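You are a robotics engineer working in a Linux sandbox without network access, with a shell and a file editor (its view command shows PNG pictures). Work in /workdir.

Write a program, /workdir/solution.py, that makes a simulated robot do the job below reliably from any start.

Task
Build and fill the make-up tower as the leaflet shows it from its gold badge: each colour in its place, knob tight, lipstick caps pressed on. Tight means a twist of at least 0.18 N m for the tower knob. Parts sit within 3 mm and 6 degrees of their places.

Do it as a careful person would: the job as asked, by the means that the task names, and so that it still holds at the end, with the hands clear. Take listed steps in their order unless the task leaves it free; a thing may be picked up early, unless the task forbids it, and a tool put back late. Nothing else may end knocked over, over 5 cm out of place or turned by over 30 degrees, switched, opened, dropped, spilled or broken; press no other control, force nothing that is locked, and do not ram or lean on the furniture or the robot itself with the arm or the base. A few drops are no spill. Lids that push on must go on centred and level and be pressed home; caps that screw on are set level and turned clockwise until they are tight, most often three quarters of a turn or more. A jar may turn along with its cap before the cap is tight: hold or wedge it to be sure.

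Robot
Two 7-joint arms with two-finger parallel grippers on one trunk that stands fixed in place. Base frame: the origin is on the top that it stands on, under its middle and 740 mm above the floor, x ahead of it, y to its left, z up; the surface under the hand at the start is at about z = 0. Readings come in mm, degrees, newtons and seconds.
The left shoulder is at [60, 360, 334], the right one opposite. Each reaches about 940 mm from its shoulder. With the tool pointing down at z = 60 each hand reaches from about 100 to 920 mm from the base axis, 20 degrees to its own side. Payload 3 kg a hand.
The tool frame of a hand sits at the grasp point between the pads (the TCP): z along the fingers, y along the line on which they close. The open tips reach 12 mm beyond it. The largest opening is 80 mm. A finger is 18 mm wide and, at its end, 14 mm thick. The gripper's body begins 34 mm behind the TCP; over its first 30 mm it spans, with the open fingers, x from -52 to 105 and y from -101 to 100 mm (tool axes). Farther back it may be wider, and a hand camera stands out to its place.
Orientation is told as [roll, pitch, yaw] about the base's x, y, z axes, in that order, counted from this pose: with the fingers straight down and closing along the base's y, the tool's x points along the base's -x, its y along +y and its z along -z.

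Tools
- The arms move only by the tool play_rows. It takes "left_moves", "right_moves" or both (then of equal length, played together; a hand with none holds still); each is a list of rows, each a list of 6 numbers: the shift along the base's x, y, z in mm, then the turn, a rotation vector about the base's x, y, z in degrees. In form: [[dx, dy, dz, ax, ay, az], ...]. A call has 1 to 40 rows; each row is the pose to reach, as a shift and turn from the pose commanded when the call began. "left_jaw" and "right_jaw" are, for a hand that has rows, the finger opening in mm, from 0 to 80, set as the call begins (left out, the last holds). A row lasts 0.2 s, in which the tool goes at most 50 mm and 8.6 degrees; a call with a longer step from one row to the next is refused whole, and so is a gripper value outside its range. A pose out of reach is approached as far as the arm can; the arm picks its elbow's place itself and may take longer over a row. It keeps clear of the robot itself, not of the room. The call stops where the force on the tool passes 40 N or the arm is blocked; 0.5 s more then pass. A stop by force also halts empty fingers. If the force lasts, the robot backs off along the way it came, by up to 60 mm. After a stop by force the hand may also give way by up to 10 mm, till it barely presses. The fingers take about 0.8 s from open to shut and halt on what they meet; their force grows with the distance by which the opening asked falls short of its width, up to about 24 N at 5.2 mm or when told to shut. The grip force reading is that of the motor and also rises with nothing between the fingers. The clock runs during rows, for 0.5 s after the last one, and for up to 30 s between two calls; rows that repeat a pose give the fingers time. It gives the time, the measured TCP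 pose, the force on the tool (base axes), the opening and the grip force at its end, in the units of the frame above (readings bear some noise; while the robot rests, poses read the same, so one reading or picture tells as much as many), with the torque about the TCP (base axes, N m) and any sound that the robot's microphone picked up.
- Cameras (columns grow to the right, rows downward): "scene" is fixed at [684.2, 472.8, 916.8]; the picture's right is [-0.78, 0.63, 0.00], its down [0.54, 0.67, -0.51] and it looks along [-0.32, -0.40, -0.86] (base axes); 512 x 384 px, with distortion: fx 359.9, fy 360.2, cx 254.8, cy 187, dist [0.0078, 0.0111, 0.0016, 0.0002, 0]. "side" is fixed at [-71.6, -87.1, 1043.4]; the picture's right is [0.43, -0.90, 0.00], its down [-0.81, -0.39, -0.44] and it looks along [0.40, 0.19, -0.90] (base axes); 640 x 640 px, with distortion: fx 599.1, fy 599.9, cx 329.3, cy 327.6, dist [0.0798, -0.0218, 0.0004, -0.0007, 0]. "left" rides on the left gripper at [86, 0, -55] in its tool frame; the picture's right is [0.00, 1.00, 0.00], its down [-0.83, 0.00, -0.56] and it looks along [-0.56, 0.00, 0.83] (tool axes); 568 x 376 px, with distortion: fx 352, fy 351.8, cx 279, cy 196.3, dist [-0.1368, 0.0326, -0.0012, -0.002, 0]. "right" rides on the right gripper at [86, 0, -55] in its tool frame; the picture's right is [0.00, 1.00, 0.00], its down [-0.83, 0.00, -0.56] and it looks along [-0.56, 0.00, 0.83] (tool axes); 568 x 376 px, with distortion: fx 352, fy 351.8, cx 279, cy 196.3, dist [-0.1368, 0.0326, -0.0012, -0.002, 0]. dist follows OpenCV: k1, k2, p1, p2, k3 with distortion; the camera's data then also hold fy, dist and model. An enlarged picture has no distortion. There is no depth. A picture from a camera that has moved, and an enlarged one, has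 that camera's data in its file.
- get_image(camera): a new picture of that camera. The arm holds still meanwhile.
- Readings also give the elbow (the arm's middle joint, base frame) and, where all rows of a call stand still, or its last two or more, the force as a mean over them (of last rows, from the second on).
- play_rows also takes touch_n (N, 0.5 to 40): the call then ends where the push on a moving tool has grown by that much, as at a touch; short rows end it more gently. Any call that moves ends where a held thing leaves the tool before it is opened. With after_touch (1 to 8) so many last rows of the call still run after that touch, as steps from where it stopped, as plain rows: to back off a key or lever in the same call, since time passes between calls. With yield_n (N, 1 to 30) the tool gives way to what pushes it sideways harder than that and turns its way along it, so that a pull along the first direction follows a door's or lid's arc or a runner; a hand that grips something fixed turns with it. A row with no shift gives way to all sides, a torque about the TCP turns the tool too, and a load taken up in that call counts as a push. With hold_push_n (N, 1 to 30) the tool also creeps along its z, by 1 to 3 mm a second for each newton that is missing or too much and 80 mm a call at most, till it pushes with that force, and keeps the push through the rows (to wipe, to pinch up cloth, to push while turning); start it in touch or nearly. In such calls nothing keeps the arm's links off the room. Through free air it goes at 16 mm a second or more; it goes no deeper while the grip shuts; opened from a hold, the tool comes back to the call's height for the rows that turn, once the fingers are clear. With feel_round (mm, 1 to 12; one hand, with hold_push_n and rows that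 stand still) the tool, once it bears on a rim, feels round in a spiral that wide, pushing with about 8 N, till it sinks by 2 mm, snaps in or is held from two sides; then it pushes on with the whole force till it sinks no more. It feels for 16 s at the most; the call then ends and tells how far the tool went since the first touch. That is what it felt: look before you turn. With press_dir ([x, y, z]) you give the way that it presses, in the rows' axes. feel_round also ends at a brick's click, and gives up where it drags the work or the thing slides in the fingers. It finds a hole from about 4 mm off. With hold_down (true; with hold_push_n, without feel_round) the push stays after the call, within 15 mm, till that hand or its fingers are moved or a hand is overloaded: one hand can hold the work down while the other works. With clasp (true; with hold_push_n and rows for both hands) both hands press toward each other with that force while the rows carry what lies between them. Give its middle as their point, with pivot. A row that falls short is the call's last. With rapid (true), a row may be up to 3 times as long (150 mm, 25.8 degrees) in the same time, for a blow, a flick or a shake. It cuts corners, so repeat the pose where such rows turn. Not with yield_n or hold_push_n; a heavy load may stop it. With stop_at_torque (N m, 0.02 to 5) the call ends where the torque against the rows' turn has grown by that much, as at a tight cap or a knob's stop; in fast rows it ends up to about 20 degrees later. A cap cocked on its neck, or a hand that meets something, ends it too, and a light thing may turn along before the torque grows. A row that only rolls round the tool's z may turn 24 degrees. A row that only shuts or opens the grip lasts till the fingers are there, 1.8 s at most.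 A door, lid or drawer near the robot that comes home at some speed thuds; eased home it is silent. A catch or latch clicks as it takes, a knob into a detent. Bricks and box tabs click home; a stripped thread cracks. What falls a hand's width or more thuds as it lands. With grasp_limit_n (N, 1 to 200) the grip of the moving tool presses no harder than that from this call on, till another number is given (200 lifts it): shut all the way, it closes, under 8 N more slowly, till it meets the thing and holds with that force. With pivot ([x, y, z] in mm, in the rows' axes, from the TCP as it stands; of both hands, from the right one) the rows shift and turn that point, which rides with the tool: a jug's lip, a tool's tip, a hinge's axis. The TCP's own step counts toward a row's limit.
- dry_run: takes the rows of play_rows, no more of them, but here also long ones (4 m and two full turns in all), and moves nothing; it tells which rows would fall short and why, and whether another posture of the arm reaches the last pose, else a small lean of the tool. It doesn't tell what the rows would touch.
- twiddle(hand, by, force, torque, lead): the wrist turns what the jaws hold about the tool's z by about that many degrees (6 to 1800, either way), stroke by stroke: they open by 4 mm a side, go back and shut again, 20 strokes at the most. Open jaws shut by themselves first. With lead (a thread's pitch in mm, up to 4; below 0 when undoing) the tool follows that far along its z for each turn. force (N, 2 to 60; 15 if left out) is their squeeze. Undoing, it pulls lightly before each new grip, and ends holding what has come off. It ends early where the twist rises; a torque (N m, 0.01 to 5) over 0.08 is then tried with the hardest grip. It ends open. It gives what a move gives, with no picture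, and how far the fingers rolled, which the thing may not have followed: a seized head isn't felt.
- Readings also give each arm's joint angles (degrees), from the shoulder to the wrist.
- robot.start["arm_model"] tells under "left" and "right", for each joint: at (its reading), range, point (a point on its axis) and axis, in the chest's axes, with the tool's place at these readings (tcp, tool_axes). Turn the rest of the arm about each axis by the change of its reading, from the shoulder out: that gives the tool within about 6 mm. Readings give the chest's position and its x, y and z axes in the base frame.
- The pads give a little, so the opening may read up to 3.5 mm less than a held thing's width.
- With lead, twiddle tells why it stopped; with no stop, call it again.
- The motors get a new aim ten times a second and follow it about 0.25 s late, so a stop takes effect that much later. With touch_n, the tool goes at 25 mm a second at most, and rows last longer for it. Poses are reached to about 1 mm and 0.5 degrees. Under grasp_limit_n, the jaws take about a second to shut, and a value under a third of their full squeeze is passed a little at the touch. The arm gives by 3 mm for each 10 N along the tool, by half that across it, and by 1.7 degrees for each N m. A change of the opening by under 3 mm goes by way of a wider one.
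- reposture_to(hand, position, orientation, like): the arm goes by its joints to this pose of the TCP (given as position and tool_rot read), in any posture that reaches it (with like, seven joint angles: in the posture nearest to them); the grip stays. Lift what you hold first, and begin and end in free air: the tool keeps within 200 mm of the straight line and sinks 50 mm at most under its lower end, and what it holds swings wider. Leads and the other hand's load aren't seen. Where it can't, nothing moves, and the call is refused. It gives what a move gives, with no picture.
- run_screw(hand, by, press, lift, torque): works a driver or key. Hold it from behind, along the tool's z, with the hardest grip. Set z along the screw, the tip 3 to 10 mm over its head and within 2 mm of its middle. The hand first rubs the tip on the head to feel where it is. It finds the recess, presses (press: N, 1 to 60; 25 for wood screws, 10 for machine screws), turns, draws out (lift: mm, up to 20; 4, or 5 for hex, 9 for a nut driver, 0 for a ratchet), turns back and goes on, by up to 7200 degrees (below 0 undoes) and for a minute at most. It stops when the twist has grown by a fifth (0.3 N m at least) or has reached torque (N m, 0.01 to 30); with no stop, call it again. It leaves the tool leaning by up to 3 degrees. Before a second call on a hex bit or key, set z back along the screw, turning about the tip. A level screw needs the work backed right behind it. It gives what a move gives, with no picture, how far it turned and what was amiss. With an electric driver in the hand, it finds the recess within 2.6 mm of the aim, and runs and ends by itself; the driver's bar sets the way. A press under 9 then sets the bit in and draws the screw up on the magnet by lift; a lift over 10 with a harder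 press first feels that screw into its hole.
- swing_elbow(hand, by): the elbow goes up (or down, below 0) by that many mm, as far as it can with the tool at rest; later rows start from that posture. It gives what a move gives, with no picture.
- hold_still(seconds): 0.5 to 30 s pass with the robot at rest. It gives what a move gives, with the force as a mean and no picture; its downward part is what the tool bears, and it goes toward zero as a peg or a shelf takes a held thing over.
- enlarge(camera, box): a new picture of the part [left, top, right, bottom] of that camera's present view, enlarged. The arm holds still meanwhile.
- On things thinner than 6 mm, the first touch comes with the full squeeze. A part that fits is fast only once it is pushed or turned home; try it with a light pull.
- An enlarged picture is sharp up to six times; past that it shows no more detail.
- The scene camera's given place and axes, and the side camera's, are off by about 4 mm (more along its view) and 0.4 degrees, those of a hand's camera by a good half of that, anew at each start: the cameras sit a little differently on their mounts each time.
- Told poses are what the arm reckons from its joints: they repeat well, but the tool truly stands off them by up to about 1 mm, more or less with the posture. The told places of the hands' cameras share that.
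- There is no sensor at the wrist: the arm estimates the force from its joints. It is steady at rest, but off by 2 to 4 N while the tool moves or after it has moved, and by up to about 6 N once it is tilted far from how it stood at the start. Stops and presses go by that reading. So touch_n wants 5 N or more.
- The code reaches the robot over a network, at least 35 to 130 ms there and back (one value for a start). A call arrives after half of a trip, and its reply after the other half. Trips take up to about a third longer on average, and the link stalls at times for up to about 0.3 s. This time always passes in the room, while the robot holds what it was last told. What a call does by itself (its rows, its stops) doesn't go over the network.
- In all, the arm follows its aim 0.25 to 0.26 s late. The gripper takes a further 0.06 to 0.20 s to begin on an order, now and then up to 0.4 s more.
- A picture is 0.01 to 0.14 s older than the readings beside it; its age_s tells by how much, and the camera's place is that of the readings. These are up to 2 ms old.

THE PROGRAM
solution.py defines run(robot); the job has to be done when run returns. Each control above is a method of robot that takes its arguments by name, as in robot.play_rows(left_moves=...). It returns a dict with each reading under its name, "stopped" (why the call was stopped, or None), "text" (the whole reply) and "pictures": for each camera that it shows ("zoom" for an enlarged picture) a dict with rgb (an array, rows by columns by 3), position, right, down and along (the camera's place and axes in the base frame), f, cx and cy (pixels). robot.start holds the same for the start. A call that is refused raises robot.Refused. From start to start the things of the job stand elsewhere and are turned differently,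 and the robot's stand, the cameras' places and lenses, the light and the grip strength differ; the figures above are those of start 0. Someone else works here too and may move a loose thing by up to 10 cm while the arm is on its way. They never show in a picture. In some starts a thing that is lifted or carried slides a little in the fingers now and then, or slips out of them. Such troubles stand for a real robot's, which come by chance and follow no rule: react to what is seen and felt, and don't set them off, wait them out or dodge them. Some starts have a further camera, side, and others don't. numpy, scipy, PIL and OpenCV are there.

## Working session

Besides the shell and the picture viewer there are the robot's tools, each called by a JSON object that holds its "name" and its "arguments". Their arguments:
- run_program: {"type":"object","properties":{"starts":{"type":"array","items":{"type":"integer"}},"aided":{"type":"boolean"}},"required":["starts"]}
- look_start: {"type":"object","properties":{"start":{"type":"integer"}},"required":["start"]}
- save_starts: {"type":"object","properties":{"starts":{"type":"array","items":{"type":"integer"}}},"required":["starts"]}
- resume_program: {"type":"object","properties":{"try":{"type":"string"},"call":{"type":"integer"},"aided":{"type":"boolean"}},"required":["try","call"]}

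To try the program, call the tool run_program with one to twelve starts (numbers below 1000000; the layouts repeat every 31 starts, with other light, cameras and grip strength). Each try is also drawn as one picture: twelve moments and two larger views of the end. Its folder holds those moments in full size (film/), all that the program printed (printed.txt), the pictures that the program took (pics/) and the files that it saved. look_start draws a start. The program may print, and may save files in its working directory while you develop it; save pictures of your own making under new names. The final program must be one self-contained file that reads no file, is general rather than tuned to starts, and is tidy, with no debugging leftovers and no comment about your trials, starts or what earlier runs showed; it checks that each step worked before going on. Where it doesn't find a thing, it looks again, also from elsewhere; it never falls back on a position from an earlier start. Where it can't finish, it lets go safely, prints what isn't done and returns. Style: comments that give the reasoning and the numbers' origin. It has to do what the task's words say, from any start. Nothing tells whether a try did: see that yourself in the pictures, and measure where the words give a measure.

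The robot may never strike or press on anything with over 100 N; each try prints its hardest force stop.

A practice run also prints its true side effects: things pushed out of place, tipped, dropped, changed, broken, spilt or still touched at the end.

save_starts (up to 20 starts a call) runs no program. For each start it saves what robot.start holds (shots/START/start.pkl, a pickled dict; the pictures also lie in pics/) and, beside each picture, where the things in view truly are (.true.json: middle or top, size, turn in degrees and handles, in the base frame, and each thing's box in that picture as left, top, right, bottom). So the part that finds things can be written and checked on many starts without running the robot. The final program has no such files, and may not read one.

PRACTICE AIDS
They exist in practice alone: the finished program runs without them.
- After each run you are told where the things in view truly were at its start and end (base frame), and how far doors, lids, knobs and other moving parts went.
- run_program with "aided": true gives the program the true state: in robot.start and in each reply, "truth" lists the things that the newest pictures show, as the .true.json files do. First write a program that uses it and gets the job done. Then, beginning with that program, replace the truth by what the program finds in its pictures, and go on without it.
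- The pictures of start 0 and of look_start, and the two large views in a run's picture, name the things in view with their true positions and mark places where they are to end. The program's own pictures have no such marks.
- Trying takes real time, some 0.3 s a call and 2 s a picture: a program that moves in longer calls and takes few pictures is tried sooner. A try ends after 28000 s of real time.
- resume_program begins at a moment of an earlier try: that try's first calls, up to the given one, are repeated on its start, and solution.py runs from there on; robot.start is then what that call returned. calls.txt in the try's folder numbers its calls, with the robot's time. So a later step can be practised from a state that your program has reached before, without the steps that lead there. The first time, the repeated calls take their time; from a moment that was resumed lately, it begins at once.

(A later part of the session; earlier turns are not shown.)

```bash
cd /workdir; cat src/d_arm.py src/c_vision.py
```

```text
# ---------------------------------------------------------------- the arms

DOWN = np.diag([-1.0, 1.0, -1.0, 1.0])  # the tool's axes at roll, pitch and yaw zero
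CAMERA = shift(86, 0, -55) @ turn(y=-34.18) @ turn(z=90)  # the hand camera in the tool frame, as told
PAD = 3.5  # the pads run from 5 behind the TCP to 12 beyond it; this is their middle

# The post between the arms with its foot and bracket, measured in pictures.
POST = [cylinder(50, 0, 50), cylinder(44, 50, 88), box((-125, 72), (-26, 26), (88, 104)),
        cylinder(27, 104, 118, None, -98), cylinder(16, 104, 1200)]


def tool_pose(position, yaw, lean=0.0):
    """Fingers down; a lean above zero lifts the camera's side of the hand."""
    return shift(*position) @ turn(z=yaw) @ turn(y=lean) @ DOWN


def beads(start, end, count, radius):
    return np.c_[np.linspace(start, end, count), np.full(count, radius)]


def hand_balls(opening):
    """Balls (x, y, z, radius) in the tool frame that fill the gripper.

    A finger is 14 thick at its pad and flares to 26 at 21 behind the TCP.
    """
    balls = [beads((x, -89, -46), (x, 89, -46), 15, 12) for x in (-8, 8)]
    balls += [beads((0, -72, -72), (0, 72, -72), 7, 30), beads((0, -72, -122), (0, 72, -122), 2, 22),
              beads((-39, 0, -57), (-39, 0, -76), 2, 16), beads((88, 0, -64), (88, 0, -64), 1, 22),
              beads((40, 0, -86), (60, 0, -78), 2, 10), beads((0, 0, -128), (0, 0, -215), 3, 47)]
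    for side, x in itertools.product((-1, 1), (-7, 0, 7)):
        tip, knuckle = side * (opening / 2 + 12), side * (opening / 2 + 24)
        balls += [beads((x, tip, 10), (1.1 * x, knuckle, -21), 6, 2),
                  beads((x, side * (opening / 2 + 2), 10), (1.1 * x, knuckle, -30), 2, 2)]
    return np.vstack(balls)


class Arm:
    """The kinematics and bulk of one arm, from the model that the robot tells."""

    def __init__(self, model, chest):
        self.at = np.array(model["at"], float)
        self.low, self.high = np.array(model["range"], float).T
        self.points = carried(chest, model["point"])
        self.axes = unit(np.array(model["axis"]) @ chest[:3, :3].T)
        self.tool_at = shift(*carried(chest, model["tcp"]))
        axes = chest[:3, :3] @ np.array(model["tool_axes"]).T
        self.tool_at[:3, :3] = Rotation.from_matrix(axes).as_matrix()
        self.shoulder = shoulder = self.points[0]
        upper, elbow, wrist = self.points[2:5]
        forearm = wrist + self.axes[4] * ((elbow - wrist) @ self.axes[4])
        # The links are tubes of some 115 across; the joints' housings stand out along their axes.
        links = {1: [beads(shoulder - 72 * self.axes[1], shoulder + 72 * self.axes[1], 3, 58)],
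                 2: [beads(shoulder, upper, 6, 60)[1:]],
                 3: [beads(elbow - 55 * self.axes[3], elbow + 55 * self.axes[3], 3, 58)],
                 4: [beads(forearm, wrist, 7, 56)[:-1]],
                 5: [beads(wrist - 75 * self.axes[5], wrist + 10 * self.axes[5], 3, 52)]}
        self.link_of = np.concatenate([[k] * len(b) for k, rows in links.items() for b in rows])
        self.link_balls = np.vstack([b for rows in links.values() for b in rows])
        x, y = shoulder[:2]
        self.foot = [cylinder(74, 0, 25, None, x, y), cylinder(64, 25, 140, None, x, y),
                     cylinder(57, 140, 390, None, x, y),
                     box((x - 155, x), (y - 95, y + 95), (0, 25)), box((x - 130, x), (y - 65, y + 65), (25, 110))]

    def links(self, joints):
        """For rows of joint angles, how each link has moved from the model's posture."""
        angles = np.radians(joints - self.at)
        step = np.tile(np.eye(4), (len(joints), 1, 1))
        moves = [step.copy()]
        for axis, point, angle in zip(self.axes, self.points, angles.T):
            step[:, :3, :3] = Rotation.from_rotvec(angle[:, None] * axis).as_matrix()
            step[:, :3, 3] = point - step[:, :3, :3] @ point
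            moves.append(moves[-1] @ step)
        return np.stack(moves, 1)

    def tool(self, joints):
        return self.links(joints)[:, 7] @ self.tool_at

    def balls(self, joints, in_hand):
        """Centres and radii of the links' balls, followed by those given in the tool frame."""
        links = self.links(joints)
        moves = links[:, self.link_of]
        on_arm = np.einsum("nbij,bj->nbi", moves[..., :3, :3], self.link_balls[:, :3]) + moves[..., :3, 3]
        tool = links[:, 7] @ self.tool_at
        on_tool = in_hand[:, :3] @ tool[:, :3, :3].transpose(0, 2, 1) + tool[:, None, :3, 3]
        return np.concatenate([on_arm, on_tool], 1), np.r_[self.link_balls[:, 3], in_hand[:, 3]]

    def slack(self, joints):
        """How far the joints are from their nearest end."""
        return np.minimum(joints - self.low, self.high - joints).min(-1)

    def solve(self, poses, joints, rounds=40, wrap=True):
        """Joint angles for the poses by damped least squares from these, and which are reached."""
        joints = np.array(joints, float)
        low, high = self.low + 1.5, self.high - 1.5
        middle = (low[6] + high[6]) / 2
        low[6], high[6] = -np.inf, np.inf  # the last joint is wrapped into its range afterwards
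        for k in range(rounds + 1):
            links = self.links(joints)
            tool = links[:, 7] @ self.tool_at
            spin = Rotation.from_matrix(poses[:, :3, :3] @ tool[:, :3, :3].transpose(0, 2, 1))
            error = np.c_[(poses[:, :3, 3] - tool[:, :3, 3]) / 300, spin.as_rotvec()]
            if k == rounds:
                break
            axes = np.einsum("nkij,kj->nki", links[:, :7, :3, :3], self.axes)
            points = np.einsum("nkij,kj->nki", links[:, :7, :3, :3], self.points) + links[:, :7, :3, 3]
            slopes = np.concatenate([np.cross(axes, tool[:, None, :3, 3] - points) / 300, axes], 2)
            # The spare freedom keeps the elbow up and eases joints out of the last 15 degrees of their range.
            wish = np.radians(np.maximum(low + 15 - joints, 0) - np.maximum(joints - high + 15, 0))
            wish[:, 2] -= np.radians(joints[:, 2]) / 2
            wish *= 0.3 * (k < rounds - 4)
            # A joint that is pressed against its end leaves the work to the others.
            pull = np.einsum("nki,ni->nk", slopes, error)
            slopes[((joints <= low) & (pull < 0)) | ((joints >= high) & (pull > 0))] = 0
            rest = error - np.einsum("nki,nk->ni", slopes, wish)
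            square = slopes.transpose(0, 2, 1) @ slopes + 1e-3 * np.eye(6)
            step = wish + (slopes @ np.linalg.solve(square, rest[..., None]))[..., 0]
            step *= np.minimum(1, 0.4 / (np.abs(step).max(1, keepdims=True) + 1e-9))
            joints = np.clip(joints + np.degrees(step), low, high)
        if wrap:
            joints[:, 6] = (joints[:, 6] - middle + 180) % 360 - 180 + middle
        return joints, (np.linalg.norm(error, axis=1) < 1 / 300) & (self.slack(joints) > 1)

    def seeds(self, poses):
        """Starting angles: elbow up, and swung round to face each pose."""
        towards = poses[:, :3, 3] - 150 * poses[:, :3, 2] - self.shoulder
        joints = np.tile([0.0, 10, 0, 130, 0, 50, 0], (len(poses), 1))
        joints[:, 0] += np.degrees(np.arctan2(towards[:, 1], towards[:, 0])) * self.axes[0, 2]
        # The last joint starts so that the hand is already turned the right way round.
        reached = self.tool(joints)
        spin = Rotation.from_matrix(reached[:, :3, :3].transpose(0, 2, 1) @ poses[:, :3, :3]).as_quat()
        joints[:, 6] += np.degrees(2 * np.arctan2(spin[:, 2], spin[:, 3])) * (self.axes[6] @ self.tool_at[:3, 2])
        return joints

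    def posture(self, pose):
        return self.solve(pose[None], self.seeds(pose[None]))[0][0]


# ---------------------------------------------------------------- pictures

# Red, green and blue of faces that look up, in parts of the table's grey, as measured in pictures.
PAINTS = {"table": (0.85, 0.85, 0.85), "white": (1.6, 1.53, 1.43), "shine": (0.6, 0.6, 0.6), "pad": (0.25, 0.25, 0.25),
          "gold": (1.2, 0.93, 0.42), "fin": (1.6, 1.0, 0.94), "wood": (1.3, 0.9, 0.6), "dark wood": (0.8, 0.55, 0.4),
          "black": (0.5, 0.5, 0.5), "yellow": (1.87, 1.57, 0.6), "green": (1.13, 1.43, 1.08),
          "blue": (0.92, 1.13, 1.47), "purple": (0.8, 0.46, 0.8), "pink": (1.5, 0.9, 1.04),
          "orange": (1.55, 0.87, 0.52), "red": (1.3, 0.45, 0.46), None: (np.nan,) * 3}


def tint(colours):
    """Hue and strength of colours, whatever their brightness, as complex numbers."""
    red, green, blue = np.moveaxis(np.log(np.asarray(colours) + 0.03), -1, 0)
    return (red - blue) / 2 ** 0.5 + 1j * (red + blue - 2 * green) / 6 ** 0.5


def likeness(colours, paint):
    """From 0 to 1, how much the colours look like the paint. Shine and blur weaken a hue but keep it."""
    seen = tint(colours)
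    if paint in ("white", "black"):
        return np.clip((0.25 - np.abs(seen)) / 0.1, 0, 1)
    wanted = tint(PAINTS[paint])
    seen = seen * np.conj(wanted) / abs(wanted)
    strong = np.clip(2.5 * seen.real / abs(wanted) - 0.5, 0, 1)
    return strong * np.exp(-(seen.imag / (0.03 + 0.2 * np.abs(seen))) ** 2)


def table_grey(rgb):
    """The middle one of the colours without much hue, which is the table's."""
    sample = rgb[::4, ::4].reshape(-1, 3) + 1.0
    plain = np.abs(tint(sample)) < 0.22
    return np.median(sample[plain] if plain.any() else sample, 0)


def camera_pose(data):
    pose = shift(*data["position"])
    pose[:3, :3] = Rotation.from_matrix(np.column_stack([data["right"], data["down"], data["along"]])).as_matrix()
    return pose


class Picture:
    """One picture of a hand camera, in parts of the table's grey. `riders` are the fingers and their load."""

    def __init__(self, data, grey, camera, riders):
        self.camera, self.riders = camera, riders
        self.focal = np.array([data["f"], data.get("fy", data["f"])])
        self.centre = np.array([data["cx"], data["cy"]])
        self.lens = np.array(data.get("dist", np.zeros(5)), float)
        self.size = np.array(data["rgb"].shape[1::-1])
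        self.colours = cv2.GaussianBlur((data["rgb"] / grey).astype(np.float32), (0, 0), 0.7)

    def without(self, count):
        """The same picture, with the last so many riders no longer taken to hide anything."""
        bare = copy(self)
        bare.riders = self.riders[:-count]
        return bare

    def pixels(self, points, camera=None):
        camera = self.camera if camera is None else camera
        local = (points - camera[:3, 3]) @ camera[:3, :3]
        x, y = np.moveaxis(np.clip(local[..., :2] / np.maximum(local[..., 2:], 1), -1.5, 1.5), -1, 0)
        k1, k2, p1, p2, k3 = self.lens
        square = x * x + y * y
        radial = 1 + square * (k1 + square * (k2 + square * k3))
        bent = np.stack([x * radial + 2 * p1 * x * y + p2 * (square + 2 * x * x),
                         y * radial + 2 * p2 * x * y + p1 * (square + 2 * y * y)], -1)
        return bent * self.focal + self.centre

    def inside(self, pixels, margin=3):
        return ((pixels > margin) & (pixels < self.size - 1 - margin)).all(-1)

    def at(self, pixels, image=None):
        """The colours, or another image's values, at a table of pixels."""
        return cv2.remap(self.colours if image is None else image, pixels.astype(np.float32), None,
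                         cv2.INTER_LINEAR, borderMode=cv2.BORDER_REPLICATE)

    def cover(self, solids):
        """An image that is one where the fingers or these solids are."""
        image = np.zeros(self.size[::-1], np.float32)
        for solid in [*self.riders, *solids]:
            rim = np.exp(2j * np.pi * np.arange(12) / 12) if solid.round else np.array([1 + 1j, 1 - 1j, 1j - 1, -1 - 1j])
            corners = np.c_[np.tile(np.c_[rim.real, rim.imag], (2, 1)), np.repeat([-1, 1], len(rim))] * solid.half
            corners = carried(solid.pose, corners)
            if ((corners - self.camera[:3, 3]) @ self.camera[:3, 2] > 20).all():
                cv2.fillConvexPoly(image, cv2.convexHull(self.pixels(corners).astype(np.int32)), 1)
        return cv2.dilate(image, np.ones((5, 5)))

    def shows(self, points, others=()):
        """Which of the points are in the picture and not hidden."""
        eye = self.camera[:3, 3]
        hidden = cast(eye, unit(points - eye), [*self.riders, *others])[2] < np.linalg.norm(points - eye, axis=1)
        return self.inside(self.pixels(points)) & ~hidden


# ---------------------------------------------------------------- matching shapes to pictures

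def edges(solid, eye, spacing):
    """Rows of point, direction and the way to the rounded corner, along the solid's edges."""
    def line(start, end):
        count = max(3, round(np.linalg.norm(end - start) / spacing))
        points = start + np.outer((np.arange(count) + 0.5) / count, end - start)
        return np.c_[points, np.tile(unit(end - start), (count, 1)), np.zeros((count, 3))]

    rows, (radius, _, half) = [], solid.half
    if solid.round:
        eye = carried(inverse(solid.pose), eye)
        for wall, z in itertools.product([radius, solid.bore][:1 + bool(solid.bore)], (-half, half)):
            angles = np.linspace(0, 2 * np.pi, round(2 * np.pi * wall / spacing), endpoint=False)
            out = np.c_[np.cos(angles), np.sin(angles), 0 * angles]
            sunk = -0.29 * solid.fillet * (z > 0) * (out + [0, 0, 1])  # a quarter round's middle
            rows.append(np.c_[wall * out + [0, 0, z], np.cross([0, 0, 1], out), sunk])
        for side in (-1, 1) if np.hypot(*eye[:2]) > radius else ():
            angle = np.arctan2(eye[1], eye[0]) + side * np.arccos(radius / np.hypot(*eye[:2]))
            limb = radius * np.array([np.cos(angle), np.sin(angle), 0])
            rows.append(line(limb - [0, 0, half], limb + [0, 0, half - solid.fillet]))
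    else:
        for corner, axis in itertools.product(itertools.product((-1, 1), repeat=3), range(3)):
            if corner[axis] < 0:
                start = solid.half * corner
                rows.append(line(start, start * (1 - 2 * np.eye(3)[axis])))
    rows = np.vstack(rows).reshape(-1, 3, 3) @ solid.pose[:3, :3].T
    rows[:, 0] += solid.pose[:3, 3]
    return rows


class Outline:
    """The edges of a shape that a picture should show, and the step in colour across each.

    Looking for that very step keeps a match off shadows and off the other side of a thin wall.
    """

    def __init__(self, picture, shape, pose, others, camera=None):
        camera = picture.camera if camera is None else camera
        eye, solids = camera[:3, 3], placed(pose, shape)
        depth = np.linalg.norm(pose[:3, 3] - eye)
        spacing = max(1 + max(solid.half.max() for solid in shape) / 35, 2.5 * depth / picture.focal[0])
        rows = [edges(solid, eye, spacing) for solid in solids]
        owner = np.repeat(np.arange(len(rows)), [len(r) for r in rows])
        points, directions, sunk = np.moveaxis(np.vstack(rows), 1, 0)
        across = unit(np.cross(points - eye, directions))
< truncated lines 279-282 >
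... for side in (-0.2, 0.2):
            which, normals, far = cast(eye, unit(points + side * across - eye), solids)
            # Upright faces get about half the light, and what lies behind an edge is in its shade.
            shade = (0.55 + 0.45 * normals[:, 2].clip(0)) * np.where((which == owner) | (which < 0), 1, 0.87)
            sides.append(paints[which] * shade[:, None])
            own.append(which == owner)
        step = np.nan_to_num(sides[1] - sides[0])
        pixels = picture.pixels(points + sunk, camera)
        along = unit(picture.pixels(points + sunk + 0.1 * directions, camera) - pixels)
        normals = along[:, ::-1] * [-1, 1]
        scale = ((picture.pixels(points + sunk + across, camera) - pixels) * normals).sum(1)
        size = np.linalg.norm(step, axis=1)
        keep = (own[0] | own[1]) & (size > 0.2) & picture.inside(pixels)
        self.picture, self.count = picture, keep.sum()
        self.points = carried(inverse(pose), (points + sunk)[keep])
        self.normals = (normals * np.sign(scale)[:, None])[keep]
        self.scale = np.abs(scale[keep])  # pixels to a mm
        # Shadows change the brightness but not the hue, so a step in hue is trusted where there is one.
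        hue = step - step.mean(1, keepdims=True)
        sought = hue + (step - hue) * np.clip(1.5 - np.linalg.norm(hue, axis=1, keepdims=True) / 0.14, 0.05, 1)
        self.step = sought[keep] / (sought * step)[keep].sum(1, keepdims=True)
        self.weights = np.minimum(size[keep], 0.8)
        self.inward = np.where(own[1], 1.0, -1.0)[keep]
        self.paints = np.array([solid.paint for solid in shape], object)[owner[keep]]

    def found(self, spots, half):
        """The steps across the edges (the last axis but one of `spots`), in parts of those expected."""
        found = ((self.picture.at(spots + half) - self.picture.at(spots - half)) * self.step).sum(-1)
        return np.where(self.paints == "shine", np.abs(found), found)  # shine may be light or dark

    def agreement(self, poses, width):
        """For each pose, the weighted sum of the steps that are found within `width` mm."""
        pixels = self.picture.pixels(self.points @ poses[:, :3, :3].transpose(0, 2, 1) + poses[:, None, :3, 3])
        half = self.normals * np.maximum(width * self.scale, 1.3)[:, None]
        return np.clip(self.found(pixels, half) / 0.5, -1, 1) @ self.weights

    def painted(self, pose, paint):
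        """The likeness to the paint just inside the edges that should have it."""
        pixels = self.picture.pixels(carried(pose, self.points))
        pixels += self.normals * (self.inward * np.maximum(self.scale, 2))[:, None]
        return likeness(self.picture.at(pixels[None])[0], paint)[self.paints == paint]

    def measure(self, pixels, reach):
        """How far from these pixels the steps lie within `reach` mm, and how sure each is."""
        span = np.maximum(reach * self.scale, 1.5)[:, None]
        offsets = np.linspace(-1, 1, 21) * span
        found = self.found(pixels + offsets.T[..., None] * self.normals, self.normals * np.maximum(span / 8, 0.8)).T
        best = (found * np.exp(-0.5 * (offsets / span) ** 2)).argmax(1)
        rows = np.arange(len(best))
        for _ in range(3):  # the nearer steps were favoured; this climbs to the chosen one's peak
            best = np.clip(best, 1, 19)
            best += np.sign(found[rows, best + 1] - found[rows, best - 1]).astype(int) * (
                np.maximum(found[rows, best + 1], found[rows, best - 1]) > found[rows, best])
        inner = np.clip(best, 1, 19)
        before, peak, after = (found[rows, inner + k] for k in (-1, 0, 1))
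        fine = np.clip(0.5 * (before - after) / np.minimum(before - 2 * peak + after, -1e-6), -1, 1)
        sure = np.clip(peak / 0.2, 0, 1) ** 2 * (best == inner) * self.weights
        return offsets[rows, inner] + fine * span[:, 0] / 10, sure


def outlines(pictures, shape, pose, others):
    middle = carried(pose, [0, 0, 15])
    near = [solid for solid in others if distance(middle, solid) < 250]
    found = [Outline(picture, shape, pose, near) for picture in pictures
             if picture.inside(picture.pixels(middle), -picture.size[0] / 4)]
    return [outline for outline in found if outline.count >= 12]


def changed(pose, frame, change):
    """The pose after a shift and turn in the frame's axes, about the frame's origin."""
    return frame @ shift(*change[:3]) @ turn(*change[3:]) @ inverse(frame) @ pose


ON_TABLE = (20, 20, 0, 0, 0, 20)  # how far a standing thing may be off: x, y, z and the turns about them


def fit(pictures, shape, pose, others=(), spread=ON_TABLE, frame=None, reaches=(3, 1.5, 0.7), camera_spread=(0,) * 6):
    """Moves a shape, and the camera on its mount if that has a spread, till the edges match.

    The spreads are the errors to be expected, in the axes of `frame` and of the camera.
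    """
    frame = shift(*pose[:3, 3]) if frame is None else frame
    spread = np.r_[spread, camera_spread].astype(float)
    free, change = np.flatnonzero(spread), np.zeros(12)
    near = [solid for solid in others if distance(pose[:3, 3], solid) < 250]

    def state(change):
        return changed(pose, frame, change[:6]), shift(*change[6:9]) @ turn(*change[9:])

    for reach in reaches:
        trials = [state(change + 0.05 * np.eye(12)[k]) for k in free]
        now, mount = state(change)
        slopes, offsets, weights = [], [], []
        for picture in pictures:
            outline = Outline(picture, shape, now, near, picture.camera @ mount)
            if outline.count < 12:
                continue
            pixels = picture.pixels(carried(now, outline.points), picture.camera @ mount)
            offset, sure = outline.measure(pixels, reach)
            moves = [picture.pixels(carried(p, outline.points), picture.camera @ m) - pixels for p, m in trials]
            # A pixel's noise and the shape's own error make one unit; neighbours err alike, so that
            # a picture counts as some twenty measurements.
            error = np.hypot(0.4, (0.15 + reach / 6) * outline.scale)
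            slopes.append((np.stack(moves, 1) * outline.normals[:, None]).sum(-1) / 0.05 / error[:, None])
            offsets.append(offset / error)
            weights.append(sure * 20 / max(outline.weights.sum(), 20))
        if not slopes:
            break
        slopes, offsets, weights = np.vstack(slopes), np.concatenate(offsets), np.concatenate(weights)
        step, prior = np.zeros(len(free)), spread[free] ** -2.0
        for tolerance in (9, 4, 2, 1.5, 1.5):
            weighted = slopes.T * weights / (1 + ((offsets - slopes @ step) / tolerance) ** 2)
            step = np.linalg.solve(weighted @ slopes + np.diag(prior), weighted @ offsets - prior * change[free])
        change[free] += step
    return state(change)


def match(pictures, shape, pose, others=(), paint=None):
    """From 0 to 1, how well the two best pictures show the shape there; None if none can tell."""
    scores = []
    for outline in outlines(pictures, shape, pose, others):
        score = outline.agreement(pose[None], 0.6)[0] / (outline.weights.sum() + 2)
        if paint:
            colour = outline.painted(pose, paint)
            score *= min(1, 1.6 * colour.mean()) if len(colour) > 5 else 0.5
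        scores.append(score)
    return np.mean(sorted(scores)[-2:]) if scores else None


def disc(radius, step):
    line = np.arange(-(radius // step), radius // step + 1) * step
    return np.array([(x, y, 0) for x in line for y in line if np.hypot(x, y) <= radius])


def search(pictures, shape, poses, shifts, others, step):
    """Of the poses, each tried with all the shifts, which lie a step apart, the one that fits best."""
    best, best_score = poses[0], -np.inf
    for pose in poses:
        trials = np.tile(pose, (len(shifts), 1, 1))
        trials[:, :3, 3] += carried(turn(z=heading(pose)), shifts)
        seen = outlines(pictures, shape, pose, others)
        if seen:
            scores = sum(o.agreement(trials, 0.7 * step) for o in seen) / sum(o.weights.sum() + 5 for o in seen)
            if scores.max() > best_score:
                best, best_score = trials[scores.argmax()], scores.max()
    return best


def settle(pictures, shape, poses, radius, others, step=1.5, spread=ON_TABLE):
    """A search and a fit. Long edges outweigh short ones till they are matched, so it is done twice."""
    for _ in range(1 if all(solid.round for solid in shape) else 2):
        pose = search(pictures, shape, poses, disc(radius, step), others, step)
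        poses = [fit(pictures, shape, pose, others, spread, reaches=(1.4 * step, 1.2, 0.7))[0]]
    return poses[0]


CELL = 4.0  # of the table's map, which reaches as far as the arms do
MAP = np.stack(np.meshgrid(np.arange(-180, 900, CELL), np.arange(-900, 900, CELL), indexing="ij"), -1)


class Overview:
    """Pictures laid over each other on a map of the table, to tell where to look for a thing."""

    def __init__(self, pictures):
        self.pictures, self.lookups = pictures, {}
        # The table is grey; the floor and the furniture round it are wood.
        plain = self.blend(lambda colours: np.abs(tint(colours)) < 0.2, 0)
        cells = cv2.findNonZero((blurred(np.nan_to_num(plain), 15) > 0.8).astype(np.uint8))
        self.table = np.zeros(MAP.shape[:2], np.uint8)
        if cells is not None:
            cv2.fillConvexPoly(self.table, cv2.convexHull(cells), 1)
        floor = blurred(np.nan_to_num(1 - plain), 45) > 0.58 * blurred(np.isfinite(plain), 45) + 0.01
        self.table &= 1 - cv2.dilate(floor.astype(np.uint8), np.ones((5, 5)))

    def blend(self, level, height, others=()):
        """The mean over the pictures of an image made from their colours, for each cell at that height."""
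        if height not in self.lookups:
            points = np.dstack([MAP, np.full(MAP.shape[:2], height)])
            self.lookups[height] = [picture.pixels(points).astype(np.float32) for picture in self.pictures]
        total, views = np.zeros((2, *MAP.shape[:2]))
        for picture, pixels in zip(self.pictures, self.lookups[height]):
            shown = picture.inside(pixels) & (picture.at(pixels, picture.cover(others)) < 0.5)
            total += shown * picture.at(pixels, level(picture.colours).astype(np.float32))
            views += shown
        return total / np.where(views > 0, views, np.nan)

    def spots(self, paint, height, radius, count, others):
        """The free places on the table where a patch of that paint and size stands out most."""
        def level(colours):
            bright = np.log(colours.min(-1) + 0.03)
            if paint == "black":  # a black lid may shine like the table, but its rim is always dark
                return 8 * np.clip(cv2.GaussianBlur(bright, (0, 0), 3) - bright - 0.04, 0, 0.2) * likeness(colours, paint)
            return bright if paint == "white" else likeness(colours, paint)

        levels = np.nan_to_num(self.blend(level, height, others)) * self.table
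        line = np.arange(-int(radius / CELL) - 2, int(radius / CELL) + 3) * CELL / (1.2 * radius)
        dome = np.clip(1 - line ** 2 - line[:, None] ** 2, 0, 1)
        inner, outer = cv2.filter2D(levels, -1, dome / dome.sum()), blurred(levels, 5)
        # It has to stand out on seven sides of eight: a neighbour may be alike, but a line isn't a patch.
        sides = [np.roll(outer, np.round(turn(z=45 * k)[:2, 0] * (1.3 * radius + 12) / CELL).astype(int), (0, 1))
                 for k in range(8)]
        patch = inner - np.sort(sides, 0)[-2]
        peaks = np.argwhere((inner == cv2.dilate(inner, np.ones((len(line) // 2 | 1,) * 2))) & (patch > 0.015))
        peaks = sorted(map(tuple, peaks), key=lambda cell: -patch[cell])[:80]
        points = np.array([[*MAP[cell], 10] for cell in peaks]).reshape(-1, 1, 3)
        return points[clearance(points, np.zeros(1), others) > 5, 0, :2][:count] if peaks else []

    def leaflet(self):
        """The leaflet's pose, from its foot: a straight step to white, 420 long and no longer."""
        level = self.blend(lambda colours: np.log(colours.min(-1) + 0.03), 0)
        steps = np.nan_to_num(np.clip(np.roll(level, -1, 0) - np.roll(level, 1, 0), -0.3, 0.3))
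        along = np.arange(-300, 301, CELL)
        best, pose = 0, None
        for yaw in range(-30, 31):
            kernel = np.zeros((91, len(along)), np.float32)
            cells = carried(turn(z=yaw), np.c_[0 * along, along, 0 * along])[:, :2] / CELL
            rows, columns = np.round(cells + np.array(kernel.shape) // 2).astype(int).T
            kernel[rows, columns] = np.where(np.abs(along) < 210, 1, -1)
            scores = cv2.filter2D(steps, -1, kernel, borderType=cv2.BORDER_CONSTANT) * (MAP[..., 0] > 300)
            if scores.max() > best:
                best, pose = scores.max(), shift(*MAP.reshape(-1, 2)[scores.argmax()]) @ turn(z=yaw)
        return pose if best > 10 else None

    def find(self, shape, paint, poses, others, tries=4):
        """Scores and poses of the likeliest places of a shape that rests in one of these poses."""
        paints = {solid.paint for solid in shape}
        clue = "white" if "white" in paints and slant(poses[0]) > 45 else paint  # a fallen pot shows little lid
        coloured = [solid for solid in placed(poses[0], shape) if solid.paint == clue]
        middle = np.mean([solid.pose[:3, 3] for solid in coloured], 0)
        radius = max((np.abs(solid.pose[:2, 3] - middle[:2]) + np.abs(solid.pose[:2, :3]) @ solid.half).max()
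                     for solid in coloured)
        found = []
        for spot in self.spots(clue, 10 * round(middle[2] / 10), radius, tries, others):
            trials = [shift(*spot) @ pose for pose in poses]
            pictures = nearest(self.pictures, trials[0], 3)
            pose = settle(pictures, shape, trials[::2], 28 + radius / 4, others, 2.2 + radius / 60)
            if len(poses) > 1 and (match(pictures, shape, pose, others) or 0) > 0.1:
                spot = (pose @ inverse(poses[0]))[:2, 3]
                pose = settle(pictures, shape, [shift(*spot) @ rest for rest in poses], 5, others, 2.2)
            point = carried(pose @ inverse(poses[0]), [[*middle[:2], 10]])
            if clearance(point, np.zeros(1), others) > min(radius, 19) - 8 - 10 * (slant(pose) > 45):
                found.append((match(pictures, shape, pose, others, paint) or 0, pose))
        return sorted(found, key=lambda item: -item[0])


def blurred(level, width):
    return cv2.GaussianBlur(level.astype(np.float32), (0, 0), width / CELL)


def nearest(pictures, pose, count):
    """The pictures that have this place nearest to their middle and not behind the fingers."""
    middle = carried(pose, [[0, 0, 15]])
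    showing = [picture for picture in pictures if picture.shows(middle)[0]]
    return sorted(showing, key=lambda picture: np.linalg.norm(picture.pixels(middle) - picture.centre))[:count]
```

```bash
cd /workdir; cat src/e_rig.py
```

```text
# ---------------------------------------------------------------- driving a hand

TRAVEL = 210.0  # the TCP's height on the way: a fin hangs 43 below it, and the full tower is 147 high
HOVER = 80.0  # this far over a thing the hand camera has it in the middle of its picture
EMPTY = 1.2  # a smaller opening holds nothing: a fin, the thinnest thing, reads 2.4
TABLE = box((-2000, 2000), (-2000, 2000), (-50, 0))


def raised(pose, height=TRAVEL):
    return shift(z=max(0, height - pose[2, 3])) @ pose


def paced(poses, step=45.0, angle=7.5):
    """Rows at an even pace along a string of poses. A row may go 50 mm and turn 8.6 degrees."""
    changes = np.array([difference(a, b) for a, b in zip(poses, poses[1:])])
    lengths = np.maximum(np.linalg.norm(changes[:, :3], axis=1) / step, np.linalg.norm(changes[:, 3:], axis=1) / angle)
    ends = np.cumsum(lengths + 1e-9)
    marks = np.linspace(0, ends[-1], int(ends[-1]) + 2)[1:]
    legs = np.minimum(np.searchsorted(ends, marks), len(ends) - 1)
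    return [nudged(poses[k + 1], changes[k] * (mark - ends[k]) / (lengths[k] + 1e-9)) for k, mark in zip(legs, marks)]


def spaced(start, end, step):
    """Even steps from one number to another, both included."""
    return np.linspace(start, end, int(np.ceil(abs(end - start) / step)) + 1)


class Hand:
    """One arm with its gripper, its camera and what it holds."""

    def __init__(self, robot, name):
        chest = shift(*robot.start["chest position"])
        chest[:3, :3] = np.array(robot.start["chest axes"]).T
        self.robot, self.name, self.arm = robot, name, Arm(robot.start["arm_model"][name], chest)
        self.side = 1 if name == "left" else -1
        self.mount = np.eye(4)  # how the camera sits off its told place
        self.greys, self.offsets = [], []
        self.load = self.held = None  # the thing in the fingers, and its pose in the tool frame
        # High up before its own shoulder, a hand is out of the other one's way.
        self.rest = tool_pose((360, 440 * self.side, 560), 0)
        self.resting = self.bulk(self.arm.posture(self.rest))
        self.aim, self.readings = np.eye(4), 0
        self.read(robot.start)

    def read(self, reply):
        """Takes in the readings. The arm repeats more finely than they tell, so its aim follows their mean."""
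        self.pose = shift(*reply[self.name + "_position"])
        self.pose[:3, :3] = Rotation.from_euler("xyz", reply[self.name + "_tool_rot"], degrees=True).as_matrix()
        self.pose = self.pose @ DOWN
        self.joints = np.array(reply[self.name + "_joint angles"], float)
        self.width = reply[self.name + "_width"]
        self.force, self.torque = (np.array(reply[self.name + key]) for key in ("_force", "_ft_torque"))
        off = difference(self.aim, self.pose)
        lost = reply["stopped"] or np.linalg.norm(off[:3]) > 2.5 or np.linalg.norm(off[3:]) > 1.5
        self.readings = 1 if lost else min(self.readings + 1, 6)
        self.aim = nudged(self.aim, off / self.readings)
        self.heard = reply.get("heard")
        if self.load and self.width < EMPTY:
            dropped, self.load = self.load, None
            dropped.pose = self.pose @ self.held
            note("DROPPED", dropped.kind, dropped.pose, reply["stopped"], self.heard)
            raise Lost(dropped)
        if self.load:
            self.load.pose = self.pose @ self.held

    def rows(self, poses):
        """Past half a turn a rotation vector flips over, but the robot wants it carried on."""
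        rows = np.array([difference(self.aim, pose) for pose in poses])
        for before, spin in zip(rows[:, 3:], rows[1:, 3:]):
            spin[:] = min(spin, spin - 360 * unit(spin), key=lambda same: np.linalg.norm(same - before))
        return rows

    def play(self, poses, jaw=None, **options):
        """Goes through the poses and tells why it stopped, if it did."""
        if jaw is not None:
            options[self.name + "_jaw"] = float(jaw)
        while poses:
            # A call has 40 rows at most, and its rotation vectors have to stay under half a turn.
            turns = np.array([np.linalg.norm(difference(self.aim, pose)[3:]) for pose in poses[:40]])
            count = np.argmax(np.r_[turns, 180] > 160)
            reply = self.robot.play_rows(**{self.name + "_moves": self.rows(poses[:count]).tolist()}, **options)
            self.aim, poses = poses[count - 1], poses[count:]
            self.read(reply)
            if reply["stopped"]:
                return reply["stopped"]
            poses = poses and paced([self.aim, poses[0]], 48, 8.2) + poses[1:]
            options.pop(self.name + "_jaw", None)
        return None

    def press(self, poses, **options):
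        """Like play, against something that the arm gives way to: its aim stays where it was sent."""
        stopped = self.play(poses, **options)
        self.aim = self.aim if stopped else poses[-1]
        return stopped

    def line(self, *goals, step=45.0, **options):
        """Straight from goal to goal."""
        legs = zip([self.aim, *goals], goals)
        return self.play([pose for leg in legs for pose in paced(leg, step)], **options)

    def jaws(self, opening, **options):
        self.play([self.aim], opening, **options)

    def can_follow(self, poses):
        """Whether the robot itself finds all of these poses in reach."""
        rows = self.rows(poses)[::-max(3, len(poses) // 39 + 1)][::-1]
        return "fall short" not in self.robot.dry_run(**{self.name + "_moves": rows.tolist()})["text"]

    def twisted(self):
        """How far the joints have wandered from the elbow-up posture, which they do over many moves."""
        return np.abs(self.joints - self.arm.posture(self.pose))[:6].max()

    def untwist(self):
        """Goes to the resting pose joint by joint."""
        with suppress(self.robot.Refused):
            reply = self.robot.reposture_to(hand=self.name, position=self.rest[:3, 3].tolist(), orientation=[0, 0, 0],
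                                            like=self.arm.posture(self.rest).tolist())
            note("UNTWIST", self.name, self.joints, reply[self.name + "_joint angles"], reply["stopped"])
            self.aim = self.rest
            self.read(reply)

    def steady_torque(self):
        """The mean of a few readings at rest; a single one is off by about 0.05 N m."""
        torques = []
        for _ in range(4):
            self.read(self.robot.hold_still(seconds=0.5))
            torques.append(self.torque)
        note("torques", np.array(torques)[:, 2])
        return np.mean(torques, 0)

    def bulk(self, joints):
        """The arm as solids, for the other one to keep off."""
        centres, radii = self.arm.balls(joints[None], beads((0, 0, -30), (0, 0, -200), 3, 105))
        return [cylinder(r, z - r, z + r, None, x, y) for (x, y, z), r in zip(centres[0], radii)] + self.arm.foot

    def look(self):
        """A new picture. The colour cast belongs to the camera, the brightness to each picture."""
        data = self.robot.get_image(camera=self.name)["pictures"][self.name]
        grey = table_grey(data["rgb"])
        self.greys.append(grey / grey.mean())
        # The cast is taken from the first pictures, which show mostly table.
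        grey = np.median(self.greys[:5], 0) * grey.mean()
        # The camera's told place is steadier than the readings, but stands off them by a fixed shift.
        tool = camera_pose(data) @ inverse(CAMERA)
        self.offsets.append(self.pose[:3, 3] - tool[:3, 3])
        self.pose = shift(*np.mean(self.offsets, 0)) @ tool
        if self.load:
            self.load.pose = self.pose @ self.held
        half = self.width / 2
        fingers = [solid for side in (-1, 1)
                   for solid in (box((-10.5, 10.5), (side * (half - 1.5), side * (half + 15)), (-7, 11)),
                                 box((-12, 12), (side * (half + 2), side * (half + 28)), (-40, -5)))]
        riders = placed(self.pose, fingers) + (self.load.solids() if self.load else [])
        return Picture(data, grey, self.pose @ CAMERA @ self.mount, riders)

    def calibrate(self, pictures):
        """Finds the camera's true place on its mount from the open fingers, and corrects the pictures.

        The black pads show two sure edges: the tip, and the seam to the white finger. Their places
        are means over many pictures. The unpainted boxes keep all other edges out of the fit.
        """
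        pads, fingers = [], []
        for side in (-1, 1):
            inner, groove, seam, outer = side * (self.width / 2 + np.array([0, 3.5, 9.4, 14]))
            pads.append(box((0, 9), (groove, seam), (-3, 9.3), "pad"))
            fingers += [box((0, 9), (seam, outer), (-3, 9.3), "white"), box((-9, 9.1), (inner, groove), (-3, 9.4)),
                        box((-9, 9.1), (inner, outer), (-9, -3))]
        changes = []
        for picture in pictures:
            tool, bare = picture.camera @ inverse(CAMERA), picture.without(len(picture.riders))
            mount = fit([bare], pads, tool, placed(tool, fingers), (0,) * 6, reaches=(7, 4, 2, 1, 0.7),
                        camera_spread=(2, 2, 3, 0.1, 0.1, 0.15))[1]
            changes.append(difference(np.eye(4), mount))
        self.mount = nudged(np.eye(4), np.median(changes, 0))
        for picture in pictures:
            picture.camera = picture.camera @ self.mount


def camera_at(position, yaw, lean):
    """The tool pose that has the hand camera at this position."""
    return tool_pose(position, yaw, lean) @ shift(*-CAMERA[:3, 3])
```

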